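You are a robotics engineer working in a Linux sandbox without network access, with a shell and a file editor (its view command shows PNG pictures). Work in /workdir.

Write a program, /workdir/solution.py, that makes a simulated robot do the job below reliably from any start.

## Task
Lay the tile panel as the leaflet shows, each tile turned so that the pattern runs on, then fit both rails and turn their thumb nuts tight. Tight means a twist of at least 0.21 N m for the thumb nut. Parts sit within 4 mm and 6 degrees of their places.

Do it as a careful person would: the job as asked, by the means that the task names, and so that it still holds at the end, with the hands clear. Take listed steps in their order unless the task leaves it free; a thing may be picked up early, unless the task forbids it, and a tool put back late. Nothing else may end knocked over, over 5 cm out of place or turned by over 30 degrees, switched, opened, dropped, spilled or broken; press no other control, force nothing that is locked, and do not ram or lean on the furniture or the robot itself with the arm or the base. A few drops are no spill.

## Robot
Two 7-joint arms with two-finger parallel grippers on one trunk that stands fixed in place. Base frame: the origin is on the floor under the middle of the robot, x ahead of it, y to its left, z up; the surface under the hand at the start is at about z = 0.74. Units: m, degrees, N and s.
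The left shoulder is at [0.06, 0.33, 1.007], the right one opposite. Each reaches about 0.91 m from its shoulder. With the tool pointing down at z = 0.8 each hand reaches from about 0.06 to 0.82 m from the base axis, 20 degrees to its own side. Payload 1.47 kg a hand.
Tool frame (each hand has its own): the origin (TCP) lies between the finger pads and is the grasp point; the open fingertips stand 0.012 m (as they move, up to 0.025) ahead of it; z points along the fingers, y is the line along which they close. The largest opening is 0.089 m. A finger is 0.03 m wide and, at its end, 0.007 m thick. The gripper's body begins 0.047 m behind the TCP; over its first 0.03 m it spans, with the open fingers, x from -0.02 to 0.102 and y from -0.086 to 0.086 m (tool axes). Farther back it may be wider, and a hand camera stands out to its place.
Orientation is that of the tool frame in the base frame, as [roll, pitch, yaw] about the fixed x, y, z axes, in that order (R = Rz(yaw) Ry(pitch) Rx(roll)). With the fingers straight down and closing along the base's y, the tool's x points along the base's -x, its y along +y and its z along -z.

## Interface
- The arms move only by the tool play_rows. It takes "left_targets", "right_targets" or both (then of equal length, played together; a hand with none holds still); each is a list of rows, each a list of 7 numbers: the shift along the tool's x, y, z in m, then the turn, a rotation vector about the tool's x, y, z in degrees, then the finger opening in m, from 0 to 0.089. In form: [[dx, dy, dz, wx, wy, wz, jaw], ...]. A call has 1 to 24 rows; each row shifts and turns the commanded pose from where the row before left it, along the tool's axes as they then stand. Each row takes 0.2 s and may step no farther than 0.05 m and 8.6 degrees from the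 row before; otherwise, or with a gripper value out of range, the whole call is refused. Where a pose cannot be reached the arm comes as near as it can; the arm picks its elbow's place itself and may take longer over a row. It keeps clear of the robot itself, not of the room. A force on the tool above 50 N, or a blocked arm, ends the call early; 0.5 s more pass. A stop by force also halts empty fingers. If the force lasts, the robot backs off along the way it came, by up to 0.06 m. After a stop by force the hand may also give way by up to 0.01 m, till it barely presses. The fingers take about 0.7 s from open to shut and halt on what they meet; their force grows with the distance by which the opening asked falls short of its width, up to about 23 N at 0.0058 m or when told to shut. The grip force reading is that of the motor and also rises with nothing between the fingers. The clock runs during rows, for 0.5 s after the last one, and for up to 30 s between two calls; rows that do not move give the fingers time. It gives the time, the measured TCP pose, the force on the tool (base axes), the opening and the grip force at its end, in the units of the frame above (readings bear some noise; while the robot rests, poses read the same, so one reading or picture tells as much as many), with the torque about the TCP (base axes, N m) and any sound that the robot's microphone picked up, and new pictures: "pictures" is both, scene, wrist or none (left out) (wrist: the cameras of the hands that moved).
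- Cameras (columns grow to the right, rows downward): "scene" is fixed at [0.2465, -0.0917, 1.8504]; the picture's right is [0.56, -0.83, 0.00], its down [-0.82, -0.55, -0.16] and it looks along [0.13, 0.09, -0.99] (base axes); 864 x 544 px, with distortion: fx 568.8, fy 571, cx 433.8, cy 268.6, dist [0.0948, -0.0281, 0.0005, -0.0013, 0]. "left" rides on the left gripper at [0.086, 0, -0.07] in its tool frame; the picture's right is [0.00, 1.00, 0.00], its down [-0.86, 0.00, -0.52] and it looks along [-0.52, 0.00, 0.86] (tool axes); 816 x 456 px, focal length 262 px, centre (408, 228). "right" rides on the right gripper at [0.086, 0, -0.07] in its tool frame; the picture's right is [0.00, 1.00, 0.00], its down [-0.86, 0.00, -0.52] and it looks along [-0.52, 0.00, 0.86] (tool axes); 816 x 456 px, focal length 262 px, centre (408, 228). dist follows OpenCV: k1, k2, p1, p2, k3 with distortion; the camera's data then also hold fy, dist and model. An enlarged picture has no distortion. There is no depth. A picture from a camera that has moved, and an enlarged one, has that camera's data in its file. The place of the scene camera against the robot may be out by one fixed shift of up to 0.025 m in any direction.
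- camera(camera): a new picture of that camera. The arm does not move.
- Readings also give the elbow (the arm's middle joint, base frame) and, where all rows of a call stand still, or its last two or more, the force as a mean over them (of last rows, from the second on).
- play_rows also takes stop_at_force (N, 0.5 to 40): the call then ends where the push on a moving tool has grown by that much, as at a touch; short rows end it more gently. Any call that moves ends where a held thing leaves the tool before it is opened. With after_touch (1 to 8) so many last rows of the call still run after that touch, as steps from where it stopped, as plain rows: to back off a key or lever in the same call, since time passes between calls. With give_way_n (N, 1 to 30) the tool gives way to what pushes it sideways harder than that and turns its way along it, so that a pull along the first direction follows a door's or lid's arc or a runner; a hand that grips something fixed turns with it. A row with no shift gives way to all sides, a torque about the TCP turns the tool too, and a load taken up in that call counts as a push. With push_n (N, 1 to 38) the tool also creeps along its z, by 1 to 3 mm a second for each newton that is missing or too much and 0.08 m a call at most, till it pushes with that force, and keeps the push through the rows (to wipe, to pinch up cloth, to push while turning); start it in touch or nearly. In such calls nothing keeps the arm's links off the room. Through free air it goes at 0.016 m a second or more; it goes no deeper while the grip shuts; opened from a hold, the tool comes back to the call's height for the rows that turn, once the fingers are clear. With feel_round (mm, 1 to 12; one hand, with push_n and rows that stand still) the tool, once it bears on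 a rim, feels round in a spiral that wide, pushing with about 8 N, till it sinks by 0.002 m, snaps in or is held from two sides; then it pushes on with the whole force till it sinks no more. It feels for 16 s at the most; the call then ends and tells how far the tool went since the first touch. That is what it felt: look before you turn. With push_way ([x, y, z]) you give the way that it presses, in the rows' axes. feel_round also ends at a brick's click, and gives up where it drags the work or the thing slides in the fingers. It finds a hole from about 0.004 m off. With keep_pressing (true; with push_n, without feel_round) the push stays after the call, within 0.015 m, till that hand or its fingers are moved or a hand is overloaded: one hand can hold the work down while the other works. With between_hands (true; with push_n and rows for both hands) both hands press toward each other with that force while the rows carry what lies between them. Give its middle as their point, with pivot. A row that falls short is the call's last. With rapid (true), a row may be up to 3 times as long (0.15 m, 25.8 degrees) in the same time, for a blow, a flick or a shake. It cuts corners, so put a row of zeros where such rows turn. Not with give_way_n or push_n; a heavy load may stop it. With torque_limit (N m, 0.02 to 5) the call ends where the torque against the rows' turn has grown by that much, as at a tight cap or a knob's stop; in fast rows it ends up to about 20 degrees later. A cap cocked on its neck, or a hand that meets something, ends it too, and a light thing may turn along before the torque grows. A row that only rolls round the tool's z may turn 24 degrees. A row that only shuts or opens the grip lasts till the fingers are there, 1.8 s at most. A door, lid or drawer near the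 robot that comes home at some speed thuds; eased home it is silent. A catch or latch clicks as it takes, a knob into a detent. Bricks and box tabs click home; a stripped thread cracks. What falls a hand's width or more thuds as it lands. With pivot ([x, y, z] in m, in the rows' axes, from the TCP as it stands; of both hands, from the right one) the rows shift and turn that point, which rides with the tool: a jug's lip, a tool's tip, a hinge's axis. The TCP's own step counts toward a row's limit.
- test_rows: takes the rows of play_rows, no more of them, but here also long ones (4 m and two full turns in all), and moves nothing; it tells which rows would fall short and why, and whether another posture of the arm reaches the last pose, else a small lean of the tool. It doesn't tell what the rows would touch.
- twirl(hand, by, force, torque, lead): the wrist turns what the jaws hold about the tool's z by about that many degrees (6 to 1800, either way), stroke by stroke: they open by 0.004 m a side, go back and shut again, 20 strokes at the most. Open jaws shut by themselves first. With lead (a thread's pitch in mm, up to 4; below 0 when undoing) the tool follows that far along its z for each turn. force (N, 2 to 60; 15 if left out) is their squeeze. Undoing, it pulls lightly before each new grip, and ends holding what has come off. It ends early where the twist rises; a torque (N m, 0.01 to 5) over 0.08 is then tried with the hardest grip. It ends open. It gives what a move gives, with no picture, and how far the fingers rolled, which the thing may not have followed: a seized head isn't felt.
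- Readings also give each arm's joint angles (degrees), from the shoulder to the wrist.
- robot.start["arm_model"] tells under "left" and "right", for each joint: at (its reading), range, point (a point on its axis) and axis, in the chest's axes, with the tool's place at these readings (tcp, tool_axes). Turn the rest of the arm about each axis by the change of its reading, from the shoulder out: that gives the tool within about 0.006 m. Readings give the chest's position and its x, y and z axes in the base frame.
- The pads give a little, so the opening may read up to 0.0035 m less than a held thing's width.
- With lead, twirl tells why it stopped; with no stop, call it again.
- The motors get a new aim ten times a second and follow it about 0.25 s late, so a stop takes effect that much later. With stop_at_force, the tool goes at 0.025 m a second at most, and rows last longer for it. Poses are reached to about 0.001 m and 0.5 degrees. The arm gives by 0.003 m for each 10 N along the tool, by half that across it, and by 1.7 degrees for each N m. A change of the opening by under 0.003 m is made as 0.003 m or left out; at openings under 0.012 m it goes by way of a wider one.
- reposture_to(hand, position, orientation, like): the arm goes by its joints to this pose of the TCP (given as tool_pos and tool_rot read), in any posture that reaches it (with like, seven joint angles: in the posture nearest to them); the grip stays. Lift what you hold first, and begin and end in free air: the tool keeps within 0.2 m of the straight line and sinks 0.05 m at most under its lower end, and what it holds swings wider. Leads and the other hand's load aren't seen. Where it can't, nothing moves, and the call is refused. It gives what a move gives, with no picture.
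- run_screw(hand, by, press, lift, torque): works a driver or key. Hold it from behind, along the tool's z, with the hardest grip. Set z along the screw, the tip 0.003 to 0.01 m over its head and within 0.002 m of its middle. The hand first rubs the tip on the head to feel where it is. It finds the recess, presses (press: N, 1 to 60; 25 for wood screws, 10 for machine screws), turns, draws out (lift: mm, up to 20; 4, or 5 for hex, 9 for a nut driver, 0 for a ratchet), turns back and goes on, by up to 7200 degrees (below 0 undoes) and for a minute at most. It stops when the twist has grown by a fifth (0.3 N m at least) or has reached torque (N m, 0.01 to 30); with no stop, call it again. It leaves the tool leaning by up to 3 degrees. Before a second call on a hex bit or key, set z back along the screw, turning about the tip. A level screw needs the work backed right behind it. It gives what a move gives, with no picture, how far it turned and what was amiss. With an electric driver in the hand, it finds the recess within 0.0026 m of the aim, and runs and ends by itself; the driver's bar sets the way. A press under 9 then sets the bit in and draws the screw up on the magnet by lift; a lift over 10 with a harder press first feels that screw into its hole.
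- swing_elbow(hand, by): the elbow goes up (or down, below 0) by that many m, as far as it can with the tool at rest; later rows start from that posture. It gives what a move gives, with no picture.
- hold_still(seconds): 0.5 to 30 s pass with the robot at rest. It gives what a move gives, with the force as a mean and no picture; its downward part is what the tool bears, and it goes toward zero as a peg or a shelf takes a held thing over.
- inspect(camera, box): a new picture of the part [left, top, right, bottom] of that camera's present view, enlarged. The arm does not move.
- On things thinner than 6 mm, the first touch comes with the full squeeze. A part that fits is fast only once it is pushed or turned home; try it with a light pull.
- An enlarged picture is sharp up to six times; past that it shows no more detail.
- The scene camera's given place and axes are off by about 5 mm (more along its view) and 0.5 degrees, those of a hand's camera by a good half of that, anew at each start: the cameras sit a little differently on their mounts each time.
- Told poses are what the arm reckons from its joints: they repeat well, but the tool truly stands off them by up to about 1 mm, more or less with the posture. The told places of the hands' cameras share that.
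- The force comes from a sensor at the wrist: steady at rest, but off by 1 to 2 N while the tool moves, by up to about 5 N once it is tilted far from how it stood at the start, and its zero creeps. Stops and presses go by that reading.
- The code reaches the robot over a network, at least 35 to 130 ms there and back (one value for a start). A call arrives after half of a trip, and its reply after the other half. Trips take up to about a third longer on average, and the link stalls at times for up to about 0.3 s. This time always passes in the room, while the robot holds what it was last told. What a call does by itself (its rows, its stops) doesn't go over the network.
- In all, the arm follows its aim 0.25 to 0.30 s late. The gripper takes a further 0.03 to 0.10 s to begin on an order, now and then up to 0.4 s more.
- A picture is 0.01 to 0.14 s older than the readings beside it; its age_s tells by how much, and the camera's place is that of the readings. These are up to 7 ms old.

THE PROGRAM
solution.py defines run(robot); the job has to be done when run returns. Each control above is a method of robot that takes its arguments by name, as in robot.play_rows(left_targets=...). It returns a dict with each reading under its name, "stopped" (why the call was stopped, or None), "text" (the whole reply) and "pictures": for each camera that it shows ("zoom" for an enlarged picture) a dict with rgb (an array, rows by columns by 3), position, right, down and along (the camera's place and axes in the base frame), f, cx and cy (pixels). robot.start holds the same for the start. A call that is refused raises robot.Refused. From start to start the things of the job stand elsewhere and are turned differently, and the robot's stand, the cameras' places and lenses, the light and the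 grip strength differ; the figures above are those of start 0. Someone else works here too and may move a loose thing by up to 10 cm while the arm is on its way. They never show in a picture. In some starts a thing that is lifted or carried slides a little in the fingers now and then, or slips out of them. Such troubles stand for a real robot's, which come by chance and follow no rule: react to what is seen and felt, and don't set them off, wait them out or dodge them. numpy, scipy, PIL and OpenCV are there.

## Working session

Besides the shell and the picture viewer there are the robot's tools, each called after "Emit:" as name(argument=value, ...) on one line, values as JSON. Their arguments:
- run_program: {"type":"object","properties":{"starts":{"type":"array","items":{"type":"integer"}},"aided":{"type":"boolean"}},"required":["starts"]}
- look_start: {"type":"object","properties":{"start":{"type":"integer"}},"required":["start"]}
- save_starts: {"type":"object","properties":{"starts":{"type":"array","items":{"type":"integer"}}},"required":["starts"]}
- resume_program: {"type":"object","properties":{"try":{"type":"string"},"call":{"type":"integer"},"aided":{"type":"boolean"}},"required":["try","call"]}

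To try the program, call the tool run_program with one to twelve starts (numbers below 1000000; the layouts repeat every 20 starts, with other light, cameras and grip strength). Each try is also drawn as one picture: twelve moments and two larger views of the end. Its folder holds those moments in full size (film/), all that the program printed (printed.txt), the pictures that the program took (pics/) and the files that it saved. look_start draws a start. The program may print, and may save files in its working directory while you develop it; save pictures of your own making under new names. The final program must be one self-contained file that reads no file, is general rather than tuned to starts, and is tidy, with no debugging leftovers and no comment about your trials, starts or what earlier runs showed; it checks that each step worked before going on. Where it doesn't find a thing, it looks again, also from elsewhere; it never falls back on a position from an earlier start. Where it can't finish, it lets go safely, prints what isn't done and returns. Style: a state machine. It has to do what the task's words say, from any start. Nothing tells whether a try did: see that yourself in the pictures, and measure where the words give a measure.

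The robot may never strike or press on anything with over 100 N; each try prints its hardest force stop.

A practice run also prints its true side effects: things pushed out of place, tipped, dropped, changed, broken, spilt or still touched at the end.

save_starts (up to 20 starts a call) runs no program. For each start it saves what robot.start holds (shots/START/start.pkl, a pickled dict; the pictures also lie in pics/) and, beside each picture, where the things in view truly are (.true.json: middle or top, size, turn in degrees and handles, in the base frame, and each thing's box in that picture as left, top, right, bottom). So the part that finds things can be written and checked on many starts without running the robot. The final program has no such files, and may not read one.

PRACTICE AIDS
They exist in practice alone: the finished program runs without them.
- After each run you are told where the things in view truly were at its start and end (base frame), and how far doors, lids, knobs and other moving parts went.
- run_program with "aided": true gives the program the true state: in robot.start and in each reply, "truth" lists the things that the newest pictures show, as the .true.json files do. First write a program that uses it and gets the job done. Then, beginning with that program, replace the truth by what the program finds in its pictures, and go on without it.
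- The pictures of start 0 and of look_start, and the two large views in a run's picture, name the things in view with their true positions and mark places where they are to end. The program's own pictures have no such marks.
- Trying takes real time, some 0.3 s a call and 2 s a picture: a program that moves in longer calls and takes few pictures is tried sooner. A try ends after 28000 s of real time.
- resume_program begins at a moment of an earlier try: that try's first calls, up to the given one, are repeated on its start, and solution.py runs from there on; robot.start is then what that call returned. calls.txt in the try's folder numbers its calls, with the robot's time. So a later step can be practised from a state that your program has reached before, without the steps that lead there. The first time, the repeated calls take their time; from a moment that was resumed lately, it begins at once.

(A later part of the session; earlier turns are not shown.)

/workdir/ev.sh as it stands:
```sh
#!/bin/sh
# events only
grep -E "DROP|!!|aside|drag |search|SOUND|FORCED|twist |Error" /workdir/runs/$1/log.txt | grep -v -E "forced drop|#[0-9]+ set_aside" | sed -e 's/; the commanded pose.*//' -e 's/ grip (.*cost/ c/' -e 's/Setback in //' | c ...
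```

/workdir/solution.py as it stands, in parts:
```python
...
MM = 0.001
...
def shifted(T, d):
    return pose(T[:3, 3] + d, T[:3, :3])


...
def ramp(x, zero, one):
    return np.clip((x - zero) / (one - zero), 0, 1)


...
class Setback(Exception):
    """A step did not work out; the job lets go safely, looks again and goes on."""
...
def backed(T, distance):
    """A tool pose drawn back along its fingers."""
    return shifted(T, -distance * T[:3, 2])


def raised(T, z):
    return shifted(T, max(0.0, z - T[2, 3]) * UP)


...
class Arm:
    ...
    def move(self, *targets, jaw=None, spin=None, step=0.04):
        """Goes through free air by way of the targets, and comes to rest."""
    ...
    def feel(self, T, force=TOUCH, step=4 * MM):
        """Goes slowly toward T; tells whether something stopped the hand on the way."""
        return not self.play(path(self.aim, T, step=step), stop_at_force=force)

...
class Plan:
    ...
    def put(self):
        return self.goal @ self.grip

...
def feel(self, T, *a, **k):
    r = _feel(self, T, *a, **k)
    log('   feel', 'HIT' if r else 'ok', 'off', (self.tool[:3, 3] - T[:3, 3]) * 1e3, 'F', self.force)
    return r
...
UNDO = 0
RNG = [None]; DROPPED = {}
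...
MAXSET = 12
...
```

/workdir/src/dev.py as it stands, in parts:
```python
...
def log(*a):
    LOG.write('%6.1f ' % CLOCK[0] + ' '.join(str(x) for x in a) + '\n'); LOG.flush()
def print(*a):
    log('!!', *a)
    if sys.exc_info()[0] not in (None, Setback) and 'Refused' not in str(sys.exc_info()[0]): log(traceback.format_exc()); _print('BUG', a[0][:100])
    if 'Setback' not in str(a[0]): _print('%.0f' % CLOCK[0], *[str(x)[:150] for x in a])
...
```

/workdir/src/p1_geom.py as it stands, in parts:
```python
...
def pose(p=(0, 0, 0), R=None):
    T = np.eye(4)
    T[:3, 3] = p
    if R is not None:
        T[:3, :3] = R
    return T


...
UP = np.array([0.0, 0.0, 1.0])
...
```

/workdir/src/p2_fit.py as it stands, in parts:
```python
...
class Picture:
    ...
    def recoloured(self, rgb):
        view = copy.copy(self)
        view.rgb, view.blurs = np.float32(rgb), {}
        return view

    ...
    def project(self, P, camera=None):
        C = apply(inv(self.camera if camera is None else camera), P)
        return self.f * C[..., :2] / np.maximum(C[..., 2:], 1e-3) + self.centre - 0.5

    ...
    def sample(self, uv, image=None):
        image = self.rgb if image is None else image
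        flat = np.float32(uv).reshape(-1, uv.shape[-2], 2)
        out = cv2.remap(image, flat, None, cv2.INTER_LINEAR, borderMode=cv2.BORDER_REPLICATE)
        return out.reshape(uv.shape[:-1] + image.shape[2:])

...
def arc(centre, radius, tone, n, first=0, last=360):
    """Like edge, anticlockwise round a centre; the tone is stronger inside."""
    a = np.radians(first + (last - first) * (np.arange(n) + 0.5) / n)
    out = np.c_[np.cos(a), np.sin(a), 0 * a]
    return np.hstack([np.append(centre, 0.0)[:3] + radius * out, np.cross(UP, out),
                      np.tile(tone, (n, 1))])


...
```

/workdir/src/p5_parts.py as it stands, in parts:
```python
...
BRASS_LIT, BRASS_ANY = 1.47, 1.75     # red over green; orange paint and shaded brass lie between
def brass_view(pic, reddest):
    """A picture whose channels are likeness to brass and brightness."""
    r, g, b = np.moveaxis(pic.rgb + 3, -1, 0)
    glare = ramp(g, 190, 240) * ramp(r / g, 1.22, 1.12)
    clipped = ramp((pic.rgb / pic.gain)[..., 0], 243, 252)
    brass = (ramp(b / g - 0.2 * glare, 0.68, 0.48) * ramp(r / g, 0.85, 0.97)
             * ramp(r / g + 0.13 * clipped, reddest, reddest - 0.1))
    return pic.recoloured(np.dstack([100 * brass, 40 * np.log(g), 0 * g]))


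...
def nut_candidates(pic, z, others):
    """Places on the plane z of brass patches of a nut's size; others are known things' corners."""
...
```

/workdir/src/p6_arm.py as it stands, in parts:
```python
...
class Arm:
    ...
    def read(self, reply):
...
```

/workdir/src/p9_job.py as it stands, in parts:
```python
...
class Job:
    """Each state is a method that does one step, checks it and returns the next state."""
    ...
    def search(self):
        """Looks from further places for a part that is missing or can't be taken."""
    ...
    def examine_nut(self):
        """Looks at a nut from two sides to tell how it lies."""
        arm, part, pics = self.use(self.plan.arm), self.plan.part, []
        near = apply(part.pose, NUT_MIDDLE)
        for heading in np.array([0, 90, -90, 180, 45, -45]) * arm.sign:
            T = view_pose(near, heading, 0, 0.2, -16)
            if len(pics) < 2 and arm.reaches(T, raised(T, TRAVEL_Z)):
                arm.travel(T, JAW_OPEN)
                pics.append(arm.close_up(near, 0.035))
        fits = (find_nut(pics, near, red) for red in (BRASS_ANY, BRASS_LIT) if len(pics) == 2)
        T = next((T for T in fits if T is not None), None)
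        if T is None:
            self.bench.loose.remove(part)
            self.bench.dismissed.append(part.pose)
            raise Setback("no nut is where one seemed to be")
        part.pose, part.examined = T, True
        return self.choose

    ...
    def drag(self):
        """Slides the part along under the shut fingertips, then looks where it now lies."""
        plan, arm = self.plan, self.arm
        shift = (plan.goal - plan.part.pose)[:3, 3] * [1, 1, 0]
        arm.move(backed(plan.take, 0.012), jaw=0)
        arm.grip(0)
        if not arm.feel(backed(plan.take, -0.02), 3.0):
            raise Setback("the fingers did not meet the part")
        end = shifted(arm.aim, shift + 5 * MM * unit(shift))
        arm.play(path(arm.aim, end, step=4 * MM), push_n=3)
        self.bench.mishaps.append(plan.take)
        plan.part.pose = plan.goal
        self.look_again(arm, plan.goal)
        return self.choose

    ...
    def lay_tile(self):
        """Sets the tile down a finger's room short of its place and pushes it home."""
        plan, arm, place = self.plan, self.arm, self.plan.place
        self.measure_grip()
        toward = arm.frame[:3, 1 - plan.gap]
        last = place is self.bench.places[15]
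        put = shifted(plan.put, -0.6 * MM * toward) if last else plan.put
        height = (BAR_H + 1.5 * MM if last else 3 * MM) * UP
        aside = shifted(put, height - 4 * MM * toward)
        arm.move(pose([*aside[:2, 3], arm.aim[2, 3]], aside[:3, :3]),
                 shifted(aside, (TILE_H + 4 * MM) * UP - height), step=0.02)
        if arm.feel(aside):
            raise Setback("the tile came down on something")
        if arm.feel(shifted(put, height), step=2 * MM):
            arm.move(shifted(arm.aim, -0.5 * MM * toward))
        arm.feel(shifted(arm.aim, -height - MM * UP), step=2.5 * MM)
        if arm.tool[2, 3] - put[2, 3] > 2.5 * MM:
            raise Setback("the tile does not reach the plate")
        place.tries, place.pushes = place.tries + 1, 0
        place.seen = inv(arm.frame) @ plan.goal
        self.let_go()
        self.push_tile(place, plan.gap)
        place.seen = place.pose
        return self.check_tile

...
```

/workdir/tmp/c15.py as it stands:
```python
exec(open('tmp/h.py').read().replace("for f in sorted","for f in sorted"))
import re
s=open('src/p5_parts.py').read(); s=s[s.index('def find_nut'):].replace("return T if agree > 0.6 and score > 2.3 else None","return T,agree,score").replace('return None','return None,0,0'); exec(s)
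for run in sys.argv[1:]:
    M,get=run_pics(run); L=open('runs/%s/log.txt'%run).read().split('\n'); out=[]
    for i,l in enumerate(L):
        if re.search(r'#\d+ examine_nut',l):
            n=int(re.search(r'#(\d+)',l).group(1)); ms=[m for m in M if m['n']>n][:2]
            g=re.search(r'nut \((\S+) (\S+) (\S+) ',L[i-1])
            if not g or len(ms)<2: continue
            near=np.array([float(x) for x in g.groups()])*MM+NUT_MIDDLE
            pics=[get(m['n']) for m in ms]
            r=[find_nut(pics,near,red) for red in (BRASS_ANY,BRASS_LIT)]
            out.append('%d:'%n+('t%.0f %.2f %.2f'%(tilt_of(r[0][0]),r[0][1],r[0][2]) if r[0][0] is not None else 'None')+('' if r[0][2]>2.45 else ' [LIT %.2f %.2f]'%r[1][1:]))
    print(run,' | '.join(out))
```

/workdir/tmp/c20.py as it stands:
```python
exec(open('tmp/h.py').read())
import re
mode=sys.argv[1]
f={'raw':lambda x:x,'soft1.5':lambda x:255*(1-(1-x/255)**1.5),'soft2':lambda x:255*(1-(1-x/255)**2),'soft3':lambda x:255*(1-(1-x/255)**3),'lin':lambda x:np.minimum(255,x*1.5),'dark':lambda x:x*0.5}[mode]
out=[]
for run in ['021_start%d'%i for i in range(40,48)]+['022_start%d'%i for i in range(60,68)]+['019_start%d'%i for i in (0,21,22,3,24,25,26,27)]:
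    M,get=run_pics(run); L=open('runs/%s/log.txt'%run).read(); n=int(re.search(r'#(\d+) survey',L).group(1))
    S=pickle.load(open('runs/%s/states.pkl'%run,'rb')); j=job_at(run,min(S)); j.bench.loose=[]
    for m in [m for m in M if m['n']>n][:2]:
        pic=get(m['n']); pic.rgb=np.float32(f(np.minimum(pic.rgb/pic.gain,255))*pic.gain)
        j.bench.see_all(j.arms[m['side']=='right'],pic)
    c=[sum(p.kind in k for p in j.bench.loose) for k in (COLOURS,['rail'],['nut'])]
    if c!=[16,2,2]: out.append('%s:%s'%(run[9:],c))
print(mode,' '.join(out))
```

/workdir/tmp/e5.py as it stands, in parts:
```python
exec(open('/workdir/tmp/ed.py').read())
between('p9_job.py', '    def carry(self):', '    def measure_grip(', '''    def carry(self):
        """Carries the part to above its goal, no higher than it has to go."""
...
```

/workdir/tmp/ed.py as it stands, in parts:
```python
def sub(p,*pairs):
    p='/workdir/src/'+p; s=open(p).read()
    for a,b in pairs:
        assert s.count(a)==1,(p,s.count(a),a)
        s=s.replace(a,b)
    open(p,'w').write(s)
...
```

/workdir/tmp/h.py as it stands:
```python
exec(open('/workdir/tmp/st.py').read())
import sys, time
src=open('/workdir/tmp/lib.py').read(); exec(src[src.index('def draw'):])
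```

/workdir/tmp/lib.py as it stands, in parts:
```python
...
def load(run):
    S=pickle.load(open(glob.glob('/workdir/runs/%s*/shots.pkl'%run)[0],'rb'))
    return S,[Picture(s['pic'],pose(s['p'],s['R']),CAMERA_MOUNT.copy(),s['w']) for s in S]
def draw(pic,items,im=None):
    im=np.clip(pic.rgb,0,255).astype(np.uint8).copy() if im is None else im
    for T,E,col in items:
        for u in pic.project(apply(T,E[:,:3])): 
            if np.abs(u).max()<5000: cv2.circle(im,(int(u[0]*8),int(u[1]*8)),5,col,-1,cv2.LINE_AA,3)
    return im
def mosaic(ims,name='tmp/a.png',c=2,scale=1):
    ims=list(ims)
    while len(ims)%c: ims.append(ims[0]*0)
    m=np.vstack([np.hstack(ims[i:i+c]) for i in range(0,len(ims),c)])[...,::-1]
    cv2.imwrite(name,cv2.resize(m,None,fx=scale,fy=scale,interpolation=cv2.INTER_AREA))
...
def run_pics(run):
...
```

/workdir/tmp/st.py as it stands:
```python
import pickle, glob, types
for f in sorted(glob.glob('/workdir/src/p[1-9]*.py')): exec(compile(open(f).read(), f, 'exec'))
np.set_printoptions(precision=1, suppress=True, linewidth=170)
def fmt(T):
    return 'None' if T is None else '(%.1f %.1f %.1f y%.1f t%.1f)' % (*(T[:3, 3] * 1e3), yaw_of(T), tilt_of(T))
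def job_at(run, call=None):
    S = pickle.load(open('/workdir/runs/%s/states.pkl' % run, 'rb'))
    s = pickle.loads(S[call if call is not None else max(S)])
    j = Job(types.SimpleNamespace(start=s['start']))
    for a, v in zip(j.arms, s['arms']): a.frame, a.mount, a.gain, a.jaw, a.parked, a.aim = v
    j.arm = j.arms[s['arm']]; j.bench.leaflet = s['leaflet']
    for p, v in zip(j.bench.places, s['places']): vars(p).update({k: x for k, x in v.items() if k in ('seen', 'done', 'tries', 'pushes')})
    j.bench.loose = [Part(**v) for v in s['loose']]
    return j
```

```bash
cd /workdir && cat > tmp/c22.py <<'E'
exec(open('tmp/h.py').read())
import re
f=lambda x:255*(1-(1-x/255)**1.5)
ims=[]
for run,xy in (('019_start25',None),('022_start65',None),('022_start63',None),('022_start66',None),('022_start67',None),('021_start46',None)):
    M,get=run_pics(run); L=open('runs/%s/log.txt'%run).read(); n=int(re.search(r'#(\d+) survey',L).group(1))
    src='022_start65' if run=='019_start25' else run
    S=pickle.load(open('runs/%s/states.pkl'%src,'rb')); j=job_at(src,min(S))
    P=[p.pose[:3,3] for p in j.bench.loose if p.kind=='nut' and p.pose[1,3]<0][0]
    m=[m for m in M if m['n']>n and m['side']=='right'][0]; pic=get(m['n'])
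    for k in range(2):
        u,v=pic.project(P).astype(int)
        c=np.median(pic.sample(pic.project(P+arc((0,0),.008,UP,12)[:,:3])),0)+3
        print(run,k,c.round(),np.float64(c/c[1]).round(2).tolist(),len(list(nut_candidates(pic,.76,[]))))
        b=np.uint8(brass_view(pic,BRASS_LIT).rgb[...,[0,0,0]]*2.5)
        ims+=[cv2.resize(x[v-35:v+35,u-35:u+35],None,fx=2.5,fy=2.5) for x in (draw(pic,[]),b)]
        pic=pic.recoloured(np.float32(f(np.minimum(pic.rgb/pic.gain,255))*pic.gain))
mosaic(ims,'tmp/a.png',8,1)
E
python tmp/c22.py
```

```text
019_start25 0 [264. 258. 212.] [1.02, 1.0, 0.82] 0
019_start25 1 [264. 258. 242.] [1.02, 1.0, 0.94] 2
022_start65 0 [226. 218. 140.] [1.04, 1.0, 0.64] 1
022_start65 1 [245. 242. 180.] [1.01, 1.0, 0.74] 1
022_start63 0 [252. 258. 183.] [0.98, 1.0, 0.71] 1
022_start63 1 [252. 258. 224.] [0.98, 1.0, 0.87] 1
022_start66 0 [257. 247. 166.] [1.04, 1.0, 0.67] 1
022_start66 1 [265. 256. 202.] [1.04, 1.0, 0.79] 1
022_start67 0 [256. 244. 141.] [1.05, 1.0, 0.58] 1
022_start67 1 [257. 255. 181.] [1.01, 1.0, 0.71] 1
021_start46 0 [225. 218. 146.] [1.03, 1.0, 0.67] 1
021_start46 1 [247. 242. 184.] [1.02, 1.0, 0.76] 2
```

View /workdir/tmp/a.png

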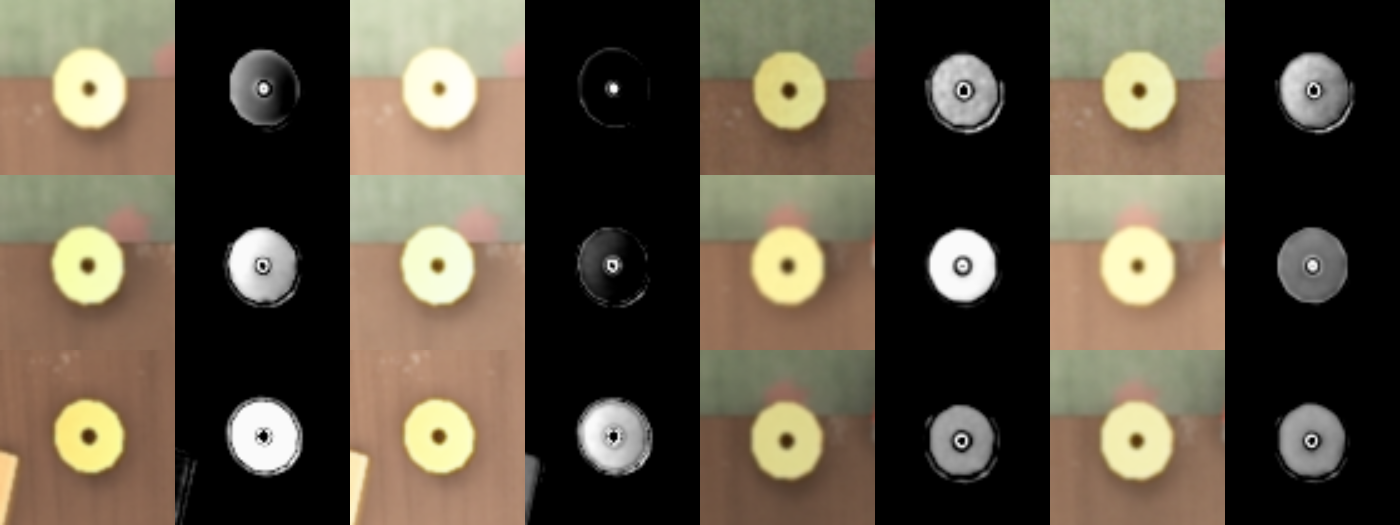

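```bash
cd /workdir && python - <<'E'
exec(open('tmp/ed.py').read())
sub('p5_parts.py',("glare = ramp(g, 190, 240) * ramp","glare = (ramp(g, 190, 240) + 0.7 * ramp(g, 248, 256)) * ramp"))
sub('p9_job.py',
("""        if T is None:
            raise Setback("the part is no longer where it was")
""","""        if T is None and plan.dragged:
            return self.drag
        if T is None:
            raise Setback("the part is no longer where it was")
"""),
("""        if not arm.feel(backed(plan.take, -0.02), 3.0):
""","""        if not arm.feel(backed(plan.take, -8 * MM), 3.0):
"""),
("""        if arm.feel(shifted(put, height), step=2 * MM):
            arm.move(shifted(arm.aim, -0.5 * MM * toward))
        arm.feel(shifted(arm.aim, -height - MM * UP), step=2.5 * MM)
        if arm.tool[2, 3] - put[2, 3] > 2.5 * MM:
            raise Setback("the tile does not reach the plate")
""","""        for closer in (0, 3 * MM):
            if arm.feel(shifted(put, height + closer * toward), step=2 * MM):
                arm.move(shifted(arm.aim, -0.5 * MM * toward))
            arm.feel(shifted(arm.aim, -height - MM * UP), step=2.5 * MM)
            if arm.tool[2, 3] - put[2, 3] < 2.5 * MM:
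                break
            arm.move(raised(arm.aim, put[2, 3] + height[2]))
        else:
            raise Setback("the tile does not reach the plate")
"""))
E
echo raw soft1.5 | OMP_NUM_THREADS=1 xargs -P 2 -n1 python tmp/c20.py 2>&1 | cut -c1-600
ls runs | grep -E '^(019|022)' | OMP_NUM_THREADS=1 xargs -P 2 -n1 python tmp/c15.py 2>&1 | grep -E "None|LIT" | cut -c1-200
cat > tmp/stress.py <<'E'
DROP = dict(tile=0.08, rail=0.5, nut=0.7); UNDO = 0.15; MAXSET = 45
_mg = Job.measure_grip
def measure_grip(self):
    _mg(self)
    if self.plan.place is self.bench.places[15] and RNG[0].random() < 0.7:
        log('FORCED OFFSET'); self.plan.goal = shifted(self.plan.goal, -1.6 * MM * self.arm.frame[:3, 1 - self.plan.gap])
Job.measure_grip = measure_grip
E
./build.sh && cat tmp/stress.py >> solution.py
```

```text
raw 
soft1.5 43:[15, 2, 2] 25:[16, 2, 1]
019_start22 602:None [LIT 0.00 0.00]
2201 solution.py
```

Emit:
run_program(starts=[80,81,82,83,84,85,86,87], aided=true)

```text
start 80: the program ran to its end; ended at 1647 s after 878 calls; force stops 0; side effects: none; picture: runs/023_start80/film.png
truly, at the start (base frame, m): little red tile middle [0.491, 0.3, 0.76], turned -70.0 degrees; little blue tile middle [0.618, 0.443, 0.755], turned -122.0 degrees; little blue tile middle [0.414, 0.176, 0.76], turned 161.0 degrees; little red tile middle [0.407, -0.204, 0.76], turned 1.0 degrees; little blue tile middle [0.406, -0.283, 0.76], turned -92.0 degrees; little orange tile middle [0.406, -0.371, 0.76], turned -91.0 degrees; little orange tile middle [0.488, 0.195, 0.76], turned -92.0 degrees; little blue tile middle [0.488, -0.283, 0.76], turned 88.0 degrees; little blue tile middle [0.57, 0.195, 0.76], turned -3.0 degrees; little orange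 tile middle [0.506, -0.382, 0.76], turned -179.0 degrees; little orange tile middle [0.562, -0.207, 0.76], turned 126.0 degrees; little blue tile middle [0.498, 0.444, 0.755], turned 114.0 degrees; little red tile middle [0.385, 0.296, 0.76], turned 11.0 degrees; little blue tile middle [0.569, 0.273, 0.76], turned -8.0 degrees; little blue tile middle [0.488, -0.195, 0.76], turned -90.0 degrees; little red tile middle [0.438, -0.442, 0.754], turned -93.0 degrees
truly, at the end (base frame, m): little red tile middle [0.454, 0.077, 0.772], turned 0.0 degrees; little blue tile middle [0.453, -0.025, 0.772], turned 90.0 degrees; little blue tile middle [0.554, 0.077, 0.772], turned 0.0 degrees; little red tile middle [0.604, -0.075, 0.772], turned 180.0 degrees; little blue tile middle [0.604, -0.024, 0.772], turned -90.0 degrees; little orange tile middle [0.554, 0.027, 0.772], turned -90.0 degrees; little orange tile middle [0.504, 0.026, 0.772], turned 0.0 degrees; little blue tile middle [0.554, -0.073, 0.772], turned 180.0 degrees; little blue tile middle [0.453, 0.027, 0.772], turned 90.0 degrees; little orange tile middle [0.554, -0.023, 0.772], turned 180.0 degrees; little orange tile middle [0.504, -0.024, 0.772], turned 90.0 degrees; little blue tile middle [0.604, 0.027, 0.772], turned -90.0 degrees; little red tile middle [0.604, 0.077, 0.772], turned -90.0 degrees; little blue tile middle [0.504, 0.076, 0.772], turned 0.0 degrees; little blue tile middle [0.504, -0.075, 0.772], turned -180.0 degrees; little red tile middle [0.453, -0.075, 0.772], turned 90.0 degrees
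1647 The panel is laid and fastened.

start 81: the program ran to its end; ended at 2281 s after 829 calls; force stops 0; side effects: none; picture: runs/023_start81/film.png
truly, at the start (base frame, m): little red tile middle [0.395, 0.439, 0.76], turned 130.0 degrees; little blue tile middle [0.379, 0.551, 0.748], turned -101.0 degrees; little blue tile middle [0.444, 0.309, 0.76], turned -98.0 degrees; little red tile middle [0.406, -0.095, 0.76], turned 1.0 degrees; little blue tile middle [0.384, -0.227, 0.76], turned 96.0 degrees; little orange tile middle [0.406, -0.334, 0.756], turned -75.0 degrees; little orange tile middle [0.742, 0.36, 0.748], turned -125.0 degrees; little blue tile middle [0.566, -0.341, 0.755], turned -19.0 degrees; little blue tile middle [0.57, 0.295, 0.76], turned -3.0 degrees; little orange tile middle [0.588, -0.213, 0.76], turned 102.0 degrees; little orange tile middle [0.582, -0.1, 0.76], turned 91.0 degrees; little blue tile middle [0.581, 0.395, 0.76], turned 30.0 degrees; little red tile middle [0.352, 0.338, 0.756], turned 176.0 degrees; little blue tile middle [0.481, 0.438, 0.76], turned 156.0 degrees; little blue tile middle [0.496, -0.107, 0.76], turned 52.0 degrees; little red tile middle [0.498, -0.251, 0.76], turned 89.0 degrees
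truly, at the end (base frame, m): little red tile middle [0.604, 0.175, 0.772], turned -90.0 degrees; little blue tile middle [0.605, 0.075, 0.772], turned -90.0 degrees; little blue tile middle [0.604, 0.125, 0.772], turned -90.0 degrees; little red tile middle [0.605, 0.024, 0.772], turned -180.0 degrees; little blue tile middle [0.504, 0.025, 0.772], turned -180.0 degrees; little orange tile middle [0.554, 0.126, 0.772], turned -90.0 degrees; little orange tile middle [0.504, 0.076, 0.772], turned 90.0 degrees; little blue tile middle [0.453, 0.076, 0.772], turned 90.0 degrees; little blue tile middle [0.554, 0.024, 0.772], turned -180.0 degrees; little orange tile middle [0.554, 0.075, 0.772], turned -180.0 degrees; little orange tile middle [0.504, 0.126, 0.772], turned 0.0 degrees; little blue tile middle [0.504, 0.176, 0.772], turned 0.0 degrees; little red tile middle [0.454, 0.026, 0.772], turned 90.0 degrees; little blue tile middle [0.554, 0.176, 0.772], turned 0.0 degrees; little blue tile middle [0.454, 0.126, 0.772], turned 90.0 degrees; little red tile middle [0.454, 0.176, 0.772], turned 0.0 degrees
2281 Not done: the near nut

start 82: the program ran to its end; ended at 1244 s after 788 calls; force stops 0; side effects: none; picture: runs/023_start82/film.png
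truly, at the start (base frame, m): little red tile middle [0.361, 0.384, 0.756], turned -31.0 degrees; little blue tile middle [0.488, 0.233, 0.76], turned -178.0 degrees; little blue tile middle [0.37, 0.13, 0.76], turned -144.0 degrees; little red tile middle [0.376, -0.24, 0.76], turned -98.0 degrees; little blue tile middle [0.419, -0.341, 0.76], turned 11.0 degrees; little orange tile middle [0.406, -0.421, 0.76], turned -91.0 degrees; little orange tile middle [0.488, 0.145, 0.76], turned -92.0 degrees; little blue tile middle [0.488, -0.333, 0.76], turned 88.0 degrees; little blue tile middle [0.566, 0.126, 0.76], turned -145.0 degrees; little orange tile middle [0.57, -0.333, 0.76], turned 88.0 degrees; little orange tile middle [0.57, -0.245, 0.76], turned 178.0 degrees; little blue tile middle [0.574, 0.305, 0.76], turned 10.0 degrees; little red tile middle [0.367, 0.284, 0.76], turned 142.0 degrees; little blue tile middle [0.488, 0.397, 0.748], turned -176.0 degrees; little blue tile middle [0.488, -0.245, 0.76], turned -90.0 degrees; little red tile middle [0.558, -0.44, 0.76], turned -51.0 degrees
truly, at the end (base frame, m): little red tile middle [0.453, 0.026, 0.772], turned 0.0 degrees; little blue tile middle [0.503, -0.125, 0.772], turned 180.0 degrees; little blue tile middle [0.554, 0.027, 0.772], turned 0.0 degrees; little red tile middle [0.605, -0.125, 0.772], turned -180.0 degrees; little blue tile middle [0.605, -0.023, 0.772], turned -90.0 degrees; little orange tile middle [0.554, -0.024, 0.772], turned -90.0 degrees; little orange tile middle [0.503, -0.024, 0.772], turned -1.0 degrees; little blue tile middle [0.605, -0.074, 0.772], turned -90.0 degrees; little blue tile middle [0.453, -0.074, 0.772], turned 90.0 degrees; little orange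 tile middle [0.555, -0.074, 0.772], turned -180.0 degrees; little orange tile middle [0.504, -0.074, 0.772], turned 90.0 degrees; little blue tile middle [0.453, -0.024, 0.772], turned 90.0 degrees; little red tile middle [0.604, 0.027, 0.772], turned -90.0 degrees; little blue tile middle [0.503, 0.027, 0.772], turned 0.0 degrees; little blue tile middle [0.554, -0.125, 0.772], turned -180.0 degrees; little red tile middle [0.453, -0.124, 0.772], turned 90.0 degrees
1244 Not done: the near rail; the right nut; the near nut

start 83: the program ran to its end; ended at 1536 s after 841 calls; force stops 0; side effects: none; picture: runs/023_start83/film.png
truly, at the start (base frame, m): little red tile middle [0.401, 0.391, 0.76], turned -109.0 degrees; little blue tile middle [0.401, 0.475, 0.76], turned -163.0 degrees; little blue tile middle [0.323, 0.278, 0.76], turned -168.0 degrees; little red tile middle [0.308, -0.107, 0.76], turned 13.0 degrees; little blue tile middle [0.272, -0.222, 0.76], turned 177.0 degrees; little orange tile middle [0.299, -0.334, 0.756], turned 15.0 degrees; little orange tile middle [0.448, 0.296, 0.76], turned -132.0 degrees; little blue tile middle [0.388, -0.183, 0.76], turned 88.0 degrees; little blue tile middle [0.539, 0.292, 0.76], turned 171.0 degrees; little orange tile middle [0.395, -0.328, 0.758], turned -159.0 degrees; little orange tile middle [0.47, -0.095, 0.76], turned 178.0 degrees; little blue tile middle [0.513, 0.558, 0.748], turned 150.0 degrees; little red tile middle [0.306, 0.383, 0.76], turned 179.0 degrees; little blue tile middle [0.341, 0.554, 0.754], turned -33.0 degrees; little blue tile middle [0.388, -0.095, 0.76], turned -90.0 degrees; little red tile middle [0.621, -0.21, 0.754], turned 76.0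 degrees
truly, at the end (base frame, m): little red tile middle [0.505, 0.023, 0.772], turned -180.0 degrees; little blue tile middle [0.504, 0.076, 0.772], turned -90.0 degrees; little blue tile middle [0.504, 0.126, 0.772], turned -90.0 degrees; little red tile middle [0.354, 0.176, 0.772], turned 0.0 degrees; little blue tile middle [0.354, 0.075, 0.772], turned 90.0 degrees; little orange tile middle [0.454, 0.076, 0.772], turned -180.0 degrees; little orange tile middle [0.454, 0.126, 0.772], turned -90.0 degrees; little blue tile middle [0.404, 0.025, 0.772], turned -180.0 degrees; little blue tile middle [0.404, 0.176, 0.772], turned 0.0 degrees; little orange tile middle [0.404, 0.075, 0.772], turned 90.0 degrees; little orange tile middle [0.404, 0.126, 0.772], turned 0.0 degrees; little blue tile middle [0.353, 0.126, 0.772], turned 90.0 degrees; little red tile middle [0.504, 0.176, 0.772], turned -90.0 degrees; little blue tile middle [0.454, 0.176, 0.772], turned 0.0 degrees; little blue tile middle [0.454, 0.025, 0.772], turned -180.0 degrees; little red tile middle [0.353, 0.024, 0.772], turned 90.0 degrees
1536 The panel is laid and fastened.

start 84: the program ran to its end; ended at 1485 s after 778 calls; force stops 0; side effects: none; picture: runs/023_start84/film.png
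truly, at the start (base frame, m): little red tile middle [0.343, 0.492, 0.755], turned -59.0 degrees; little blue tile middle [0.45, 0.359, 0.76], turned 5.0 degrees; little blue tile middle [0.37, 0.215, 0.76], turned -5.0 degrees; little red tile middle [0.341, -0.13, 0.76], turned 35.0 degrees; little blue tile middle [0.321, -0.228, 0.76], turned -65.0 degrees; little orange tile middle [0.309, -0.335, 0.759], turned 78.0 degrees; little orange tile middle [0.683, 0.307, 0.748], turned 79.0 degrees; little blue tile middle [0.467, -0.241, 0.76], turned 156.0 degrees; little blue tile middle [0.444, 0.257, 0.76], turned -83.0 degrees; little orange tile middle [0.551, -0.264, 0.76], turned -100.0 degrees; little orange tile middle [0.508, -0.138, 0.76], turned 9.0 degrees; little blue tile middle [0.513, 0.485, 0.756], turned -101.0 degrees; little red tile middle [0.329, 0.328, 0.76], turned -156.0 degrees; little blue tile middle [0.545, 0.359, 0.76], turned 68.0 degrees; little blue tile middle [0.438, -0.145, 0.76], turned -90.0 degrees; little red tile middle [0.438, -0.321, 0.76], turned -93.0 degrees
truly, at the end (base frame, m): little red tile middle [0.403, 0.127, 0.772], turned 0.0 degrees; little blue tile middle [0.454, 0.127, 0.772], turned 0.0 degrees; little blue tile middle [0.554, 0.076, 0.772], turned -90.0 degrees; little red tile middle [0.554, -0.025, 0.772], turned 180.0 degrees; little blue tile middle [0.554, 0.026, 0.772], turned -90.0 degrees; little orange tile middle [0.504, 0.076, 0.772], turned -90.0 degrees; little orange tile middle [0.454, 0.026, 0.772], turned 90.0 degrees; little blue tile middle [0.504, -0.025, 0.772], turned 180.0 degrees; little blue tile middle [0.504, 0.126, 0.772], turned 0.0 degrees; little orange tile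 middle [0.453, 0.076, 0.772], turned 0.0 degrees; little orange tile middle [0.504, 0.026, 0.772], turned 180.0 degrees; little blue tile middle [0.402, 0.025, 0.772], turned 90.0 degrees; little red tile middle [0.554, 0.126, 0.772], turned -90.0 degrees; little blue tile middle [0.403, 0.076, 0.772], turned 90.0 degrees; little blue tile middle [0.453, -0.025, 0.772], turned 180.0 degrees; little red tile middle [0.402, -0.025, 0.772], turned 90.0 degrees
1485 The panel is laid and fastened.

start 85: the program ran to its end; ended at 1468 s after 786 calls; force stops 0; side effects: none; picture: runs/023_start85/film.png
truly, at the start (base frame, m): little red tile middle [0.516, 0.502, 0.748], turned -73.0 degrees; little blue tile middle [0.379, 0.383, 0.76], turned -148.0 degrees; little blue tile middle [0.406, 0.245, 0.76], turned -3.0 degrees; little red tile middle [0.417, -0.166, 0.76], turned -80.0 degrees; little blue tile middle [0.391, -0.24, 0.76], turned 17.0 degrees; little orange tile middle [0.399, -0.35, 0.76], turned -20.0 degrees; little orange tile middle [0.488, 0.245, 0.76], turned -92.0 degrees; little blue tile middle [0.488, -0.233, 0.76], turned 88.0 degrees; little blue tile middle [0.563, 0.235, 0.76], turned 23.0 degrees; little orange tile middle [0.718, -0.215, 0.755], turned -50.0 degrees; little orange tile middle [0.572, -0.194, 0.76], turned 143.0 degrees; little blue tile middle [0.509, 0.421, 0.76], turned 176.0 degrees; little red tile middle [0.399, 0.502, 0.748], turned -70.0 degrees; little blue tile middle [0.475, 0.322, 0.76], turned 103.0 degrees; little blue tile middle [0.488, -0.145, 0.76], turned -90.0 degrees; little red tile middle [0.509, -0.39, 0.755], turned 30.0 degrees
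truly, at the end (base frame, m): little red tile middle [0.453, 0.126, 0.772], turned 0.0 degrees; little blue tile middle [0.605, 0.076, 0.772], turned -90.0 degrees; little blue tile middle [0.604, 0.024, 0.772], turned -90.0 degrees; little red tile middle [0.453, -0.025, 0.772], turned 90.0 degrees; little blue tile middle [0.554, -0.026, 0.772], turned 180.0 degrees; little orange tile middle [0.554, 0.024, 0.772], turned 180.0 degrees; little orange tile middle [0.554, 0.076, 0.772], turned -90.0 degrees; little blue tile middle [0.504, -0.026, 0.772], turned 180.0 degrees; little blue tile middle [0.454, 0.076, 0.772], turned 90.0 degrees; little orange tile middle [0.504, 0.025, 0.772], turned 90.0 degrees; little orange tile middle [0.504, 0.075, 0.772], turned 0.0 degrees; little blue tile middle [0.504, 0.126, 0.772], turned 0.0 degrees; little red tile middle [0.604, 0.126, 0.772], turned -90.0 degrees; little blue tile middle [0.554, 0.126, 0.772], turned 0.0 degrees; little blue tile middle [0.454, 0.025, 0.772], turned 90.0 degrees; little red tile middle [0.605, -0.026, 0.772], turned 180.0 degrees
1468 The panel is laid and fastened.

start 86: the program ran to its end; ended at 1687 s after 943 calls; force stops 0; side effects: none; picture: runs/023_start86/film.png
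truly, at the start (base frame, m): little red tile middle [0.335, 0.414, 0.76], turned -43.0 degrees; little blue tile middle [0.409, 0.459, 0.748], turned -2.0 degrees; little blue tile middle [0.34, 0.177, 0.76], turned 87.0 degrees; little red tile middle [0.346, -0.219, 0.76], turned 43.0 degrees; little blue tile middle [0.334, -0.305, 0.76], turned 155.0 degrees; little orange tile middle [0.324, -0.382, 0.76], turned -8.0 degrees; little orange tile middle [0.438, 0.195, 0.76], turned -92.0 degrees; little blue tile middle [0.438, -0.283, 0.76], turned 88.0 degrees; little blue tile middle [0.554, 0.191, 0.76], turned 87.0 degrees; little orange tile middle [0.523, -0.325, 0.76], turned -37.0 degrees; little orange tile middle [0.539, -0.228, 0.76], turned -159.0 degrees; little blue tile middle [0.53, 0.312, 0.76], turned 1.0 degrees; little red tile middle [0.33, 0.327, 0.76], turned -103.0 degrees; little blue tile middle [0.516, 0.451, 0.748], turned -10.0 degrees; little blue tile middle [0.438, -0.195, 0.76], turned -90.0 degrees; little red tile middle [0.439, -0.427, 0.758], turned 71.0 degrees
truly, at the end (base frame, m): little red tile middle [0.403, 0.075, 0.772], turned 0.0 degrees; little blue tile middle [0.504, 0.075, 0.772], turned 0.0 degrees; little blue tile middle [0.554, -0.024, 0.772], turned -90.0 degrees; little red tile middle [0.554, -0.075, 0.772], turned -180.0 degrees; little blue tile middle [0.554, 0.026, 0.772], turned -90.0 degrees; little orange tile middle [0.503, 0.025, 0.772], turned -90.0 degrees; little orange tile middle [0.503, -0.025, 0.772], turned -180.0 degrees; little blue tile middle [0.504, -0.075, 0.772], turned -180.0 degrees; little blue tile middle [0.403, -0.025, 0.772], turned 90.0 degrees; little orange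 tile middle [0.453, 0.025, 0.772], turned 0.0 degrees; little orange tile middle [0.453, -0.025, 0.772], turned 90.0 degrees; little blue tile middle [0.454, 0.076, 0.772], turned 0.0 degrees; little red tile middle [0.554, 0.076, 0.772], turned -90.0 degrees; little blue tile middle [0.403, 0.025, 0.772], turned 90.0 degrees; little blue tile middle [0.453, -0.075, 0.772], turned -180.0 degrees; little red tile middle [0.402, -0.075, 0.772], turned 90.0 degrees
1687 The panel is laid and fastened.

start 87: the program ran to its end; ended at 2164 s after 993 calls; force stops 0; side effects: none; picture: runs/023_start87/film.png
truly, at the start (base frame, m): little red tile middle [0.46, 0.222, 0.76], turned 157.0 degrees; little blue tile middle [0.388, 0.233, 0.76], turned -178.0 degrees; little blue tile middle [0.252, 0.135, 0.757], turned -75.0 degrees; little red tile middle [0.256, -0.231, 0.758], turned -93.0 degrees; little blue tile middle [0.306, -0.333, 0.76], turned -92.0 degrees; little orange tile middle [0.335, -0.404, 0.76], turned 159.0 degrees; little orange tile middle [0.388, 0.145, 0.76], turned -92.0 degrees; little blue tile middle [0.388, -0.333, 0.76], turned 88.0 degrees; little blue tile middle [0.56, 0.155, 0.76], turned 90.0 degrees; little orange tile middle [0.47, -0.333, 0.76], turned 88.0 degrees; little orange tile middle [0.47, -0.245, 0.76], turned 178.0 degrees; little blue tile middle [0.553, 0.251, 0.76], turned 128.0 degrees; little red tile middle [0.306, 0.233, 0.76], turned 179.0 degrees; little blue tile middle [0.388, 0.321, 0.76], turned 88.0 degrees; little blue tile middle [0.385, -0.218, 0.76], turned 97.0 degrees; little red tile middle [0.42, -0.453, 0.76], turned -75.0 degrees
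truly, at the end (base frame, m): little red tile middle [0.354, 0.026, 0.772], turned 0.0 degrees; little blue tile middle [0.404, 0.026, 0.772], turned 0.0 degrees; little blue tile middle [0.404, -0.125, 0.772], turned 180.0 degrees; little red tile middle [0.354, -0.125, 0.772], turned 90.0 degrees; little blue tile middle [0.454, -0.126, 0.772], turned 180.0 degrees; little orange tile middle [0.454, -0.024, 0.772], turned -90.0 degrees; little orange tile middle [0.404, -0.075, 0.772], turned 90.0 degrees; little blue tile middle [0.504, -0.024, 0.772], turned -90.0 degrees; little blue tile middle [0.354, -0.075, 0.772], turned 90.0 degrees; little orange tile middle [0.455, -0.075, 0.772], turned 180.0 degrees; little orange tile middle [0.404, -0.024, 0.772], turned 0.0 degrees; little blue tile middle [0.353, -0.024, 0.772], turned 90.0 degrees; little red tile middle [0.504, 0.026, 0.772], turned -90.0 degrees; little blue tile middle [0.454, 0.026, 0.772], turned 0.0 degrees; little blue tile middle [0.505, -0.074, 0.772], turned -90.0 degrees; little red tile middle [0.505, -0.125, 0.772], turned 180.0 degrees
2164 The panel is laid and fastened.
```

```bash
cd /workdir; for s in 80 81 82 83 84 85 86 87; do echo "=== $s"; ./ev.sh 023_start$s 120 | grep -v -E "twist at|nut_twist|laid and" | awk '/search/{n++; next} {if(n) print "   ("n" searches)"; n=0; print}' | sed -e 's/\[.*//' -e 's/ gap None//' -e 's/-> aside.*c /-> aside c /' | head -30; done
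```

```text
=== 80
 308.3 !! approach: the part is no longer where it was
 548.3 DROP orange at (-42.8 83.0 41.9 y59.1 t0.2)
 697.8 DROP red at (-74.0 63.6 42.5 y97.7 t0.2)
 753.0 !! carry: the left arm did not arrive: stopped in row 4 (left hand): the held thing left the tool
 867.6 FORCED OFFSET
 918.4 DROP rail at (20.4 -140.6 42.4 y15.2 t0.1)
 937.7 DROP rail at (9.8 -127.2 42.2 y83.8 t3.8)
 951.7 plan right rail (540.1 -129.7 783.7 y81.6 t12.3) -> aside c 23.8
1043.0 DROP rail at (-32.9 84.9 35.8 y97.8 t0.1)
1323.0    twist 0.30958821601873787 
1325.8 plan right nut (574.5 -444.4 752.6 y-89.6 t90.7) -> aside c 18.7
1388.9 DROP nut at (-67.8 -173.4 29.3 y34.4 t0.3)
1423.7 DROP nut at (-82.6 -114.9 44.5 y-29.9 t0.3)
   (1 searches)
1637.9    twist 0.3900157174950626 
=== 81
 414.0 !! carry: the right arm did not arrive: stopped in row 4 (right hand): the held thing left the tool
 515.5 !! approach: the part is no longer where it was
 792.4 FORCED OFFSET
 929.2 DROP nut at (7.7 -42.0 44.7 y0.1 t0.3)
1019.4 plan right nut (490.3 -339.9 756.5 y-92.9 t54.3) -> aside c 12.9
1059.2 DROP nut at (-40.9 -350.8 18.6 y-36.9 t25.3)
1317.2    twist 0.31994166274843844 
   (25 searches)
2280.8 !! Not done: the near nut
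=== 82
 139.1 DROP red at (-33.0 182.7 36.2 y-52.8 t0.2)
 814.5 FORCED OFFSET
 854.4 DROP rail at (62.6 -194.0 31.5 y45.1 t0.2)
 881.1 DROP rail at (26.1 -146.0 42.5 y124.8 t0.2)
 907.6 !! grasp: the fingers shut at 0.0 mm
 988.7 DROP rail at (52.0 189.5 36.7 y91.4 t0.2)
1012.6 DROP rail at (-20.3 111.8 41.1 y16.2 t5.1)
   (7 searches)
1077.5 !! approach: the part is no longer where it was
   (18 searches)
1243.6 !! Not done: the near rail; the right nut; the near nut
=== 83
 113.5 plan right orange (395.1 -330.6 765.8 y-67.9 t19.0) -> aside c 7.7
 130.7 DROP orange at (-7.8 -375.6 43.3 y-43.4 t11.9)
 355.4 DROP orange at (12.9 110.3 42.2 y-21.0 t0.1)
 458.2 !! grasp: the fingers shut at 0.0 mm
 823.0 FORCED OFFSET
 873.1 DROP rail at (79.9 -214.1 29.7 y62.9 t0.1)
1023.8 DROP nut at (29.1 -317.7 17.7 y0.0 t0.2)
1054.1 DROP nut at (21.0 -264.1 17.2 y46.7 t0.4)
1265.1    twist 0.31978394995408477 
1267.7 plan left nut (239.0 519.6 752.9 y178.4 t89.8) -> aside c 20.5
1291.0 DROP nut at (-95.0 325.0 18.4 y119.7 t39.5)
1309.9 plan left nut (327.4 438.8 765.0 y119.7 t90.5) -> aside c 15.2
1332.2 DROP nut at (-52.4 287.9 18.9 y-110.9 t21.6)
1528.1    twist 0.3198543158441702 
=== 84
 116.4 plan left orange (305.7 -335.3 765.9 y166.8 t24.3) -> aside c 27.9
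 133.1 !! carry: the left arm did not arrive: stopped in row 17 (left hand): the held thing left the tool
 139.9 plan right orange (426.5 -33.0 779.2 y-151.0 t0.0) -> aside c 7.7
 743.1 DROP blue at (-51.4 55.5 42.2 y-125.1 t0.2)
 753.8 plan left blue (427.7 103.2 793.6 y-125.6 t1.2) -> aside c 8.2
 906.6 FORCED OFFSET
1056.6 DROP nut at (7.0 -337.8 16.4 y-0.0 t0.4)
1056.6 !! carry: row 1 steps farther than a row can; nothing moved
1261.6    twist 0.3797323418480582 
1477.4    twist 0.31080696227698273 
=== 85
 812.9 DROP blue at (-72.5 -50.4 42.6 y171.8 t0.1)
 882.8 FORCED OFFSET
 965.4 DROP rail at (-9.4 120.5 37.3 y89.8 t0.0)
1242.3    twist 0.3102426362827962 
1459.8    twist 0.2704110922273569 
=== 86
 304.6 DROP blue at (-24.4 233.7 36.2 y89.0 t0.0)
 550.0 DROP orange at (-0.2 -150.0 48.2 y71.1 t0.2)
 688.2 DROP red at (-113.6 262.4 36.6 y-87.6 t0.2)
 838.7 FORCED OFFSET
 877.1 DROP rail at (41.3 -167.4 33.5 y29.9 t0.2)
 903.3 DROP rail at (4.4 -118.2 43.2 y165.0 t0.6)
 992.7 DROP rail at (-69.1 51.8 37.2 y90.0 t0.2)
1066.4 DROP nut at (16.8 -316.8 16.9 y-0.3 t0.4)
1099.6 DROP nut at (6.1 -183.4 17.4 y117.3 t0.1)
1136.7 !! carry: the right arm did not arrive: stopped in row 3 (right hand): the held thing left the tool
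1362.6    twist 0.27990038646097815 
1394.3 DROP nut at (-60.5 174.6 29.4 y34.6 t0.6)
1425.8 DROP nut at (-87.5 85.8 44.5 y-44.9 t0.4)
1432.8 plan left nut (387.0 84.2 782.3 y0.0 t0.0) -> drag (352.4 104.2 782.3 y0.0 t0.0) c 43.8
1677.7    twist 0.2700575668779733 
=== 87
 750.1 !! approach: it found no way there; nothing moved
 754.8 !! approach: it found no way there; nothing moved
 759.7 !! approach: it found no way there; nothing moved
 764.3 plan left red (252.5 -229.9 763.0 y-3.3 t24.2) -> aside c 24.1
 821.0 FORCED OFFSET
 893.5 plan left rail (466.9 388.9 749.2 y-1.7 t0.0) -> drag (466.9 400.9 749.2 y-1.7 t0.0) c 36.7
 901.8 #592 drag left
 927.0 DROP rail at (-21.0 270.5 30.9 y35.1 t0.1)
 946.9 DROP rail at (-78.8 101.1 35.6 y-43.2 t0.2)
 954.2 plan left rail (347.0 47.4 785.4 y135.4 t1.4) -> aside c 10.7
1052.5 DROP nut at (5.6 -134.5 49.7 y0.1 t0.1)
1099.5 DROP nut at (-11.6 -66.5 44.5 y-164.4 t0.3)
1123.8 plan right nut (431.3 -219.1 752.3 y-9.3 t179.9) -> aside c 65.8
1192.8 plan right nut (418.5 -142.5 782.8 y0.0 t0.0) -> drag (418.5 -182.5 782.8 y0.0 t0.0) c 43.8
1222.3 plan right nut (420.4 -144.8 792.3 y-86.5 t93.7) -> aside c 17.9
1452.9 FORCED UNDO
1476.2    twist 0.3198354145524637 
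1674.1 !! check_nut: the nut does not run down its thread
1899.6    twist 0.3196032981555436 
1902.4 plan right nut (388.9 -333.0 768.6 y90.3 t55.9) -> aside c 10.7
1919.0 DROP nut at (-39.0 -281.2 18.5 y90.1 t41.5)
1939.1 plan right nut (388.9 -327.6 768.7 y89.2 t55.5) -> aside c 10.7
1955.9 DROP nut at (-39.6 -279.2 19.6 y90.6 t12.7)
2156.6    twist 0.3397967924246504 
```

```bash
cd /workdir && ls && wc -l src/*.py && cat build.sh && cat tmp/m.py && ls runs 2>/dev/null | tail -20
```

```text
build.sh
ev.sh
helpers.py
lg.sh
pics
runs
shots
sm.sh
solution.py
src
start0
tmp
   167 src/dev.py
   118 src/p1_geom.py
   266 src/p2_fit.py
   169 src/p3_tile.py
    51 src/p4_frame.py
   231 src/p5_parts.py
   220 src/p6_arm.py
   132 src/p7_room.py
   300 src/p8_plan.py
   547 src/p9_job.py
  2201 total
#!/bin/sh
cd /workdir
if [ "$1" = final ]; then cat src/p[1-9]*.py > solution.py; else cat src/p[1-9]*.py src/dev.py > solution.py; fi
python -c "exec(open('/workdir/solution.py').read().replace(\"open('log.txt', 'w')\",\"open('/dev/null','w')\"))" && wc -l solution.py
exec(open('/workdir/tmp/lib.py').read())
# usage: m.py run:n run:n ...
ims=[]
for a in sys.argv[1:]:
    r,n=a.split(':'); M,get=run_pics(r); k=min(m['n'] for m in M if m['n']>=int(n)); print(r,k); ims.append(get(k).raw)
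c=2 if len(ims)<=4 else 3
mosaic(ims,'tmp/a.png',min(c,len(ims)),0.8 if c==2 else 0.6)
021_start44
021_start45
021_start46
021_start47
022_start60
022_start61
022_start62
022_start63
022_start64
022_start65
022_start66
022_start67
023_start80
023_start81
023_start82
023_start83
023_start84
023_start85
023_start86
023_start87
```

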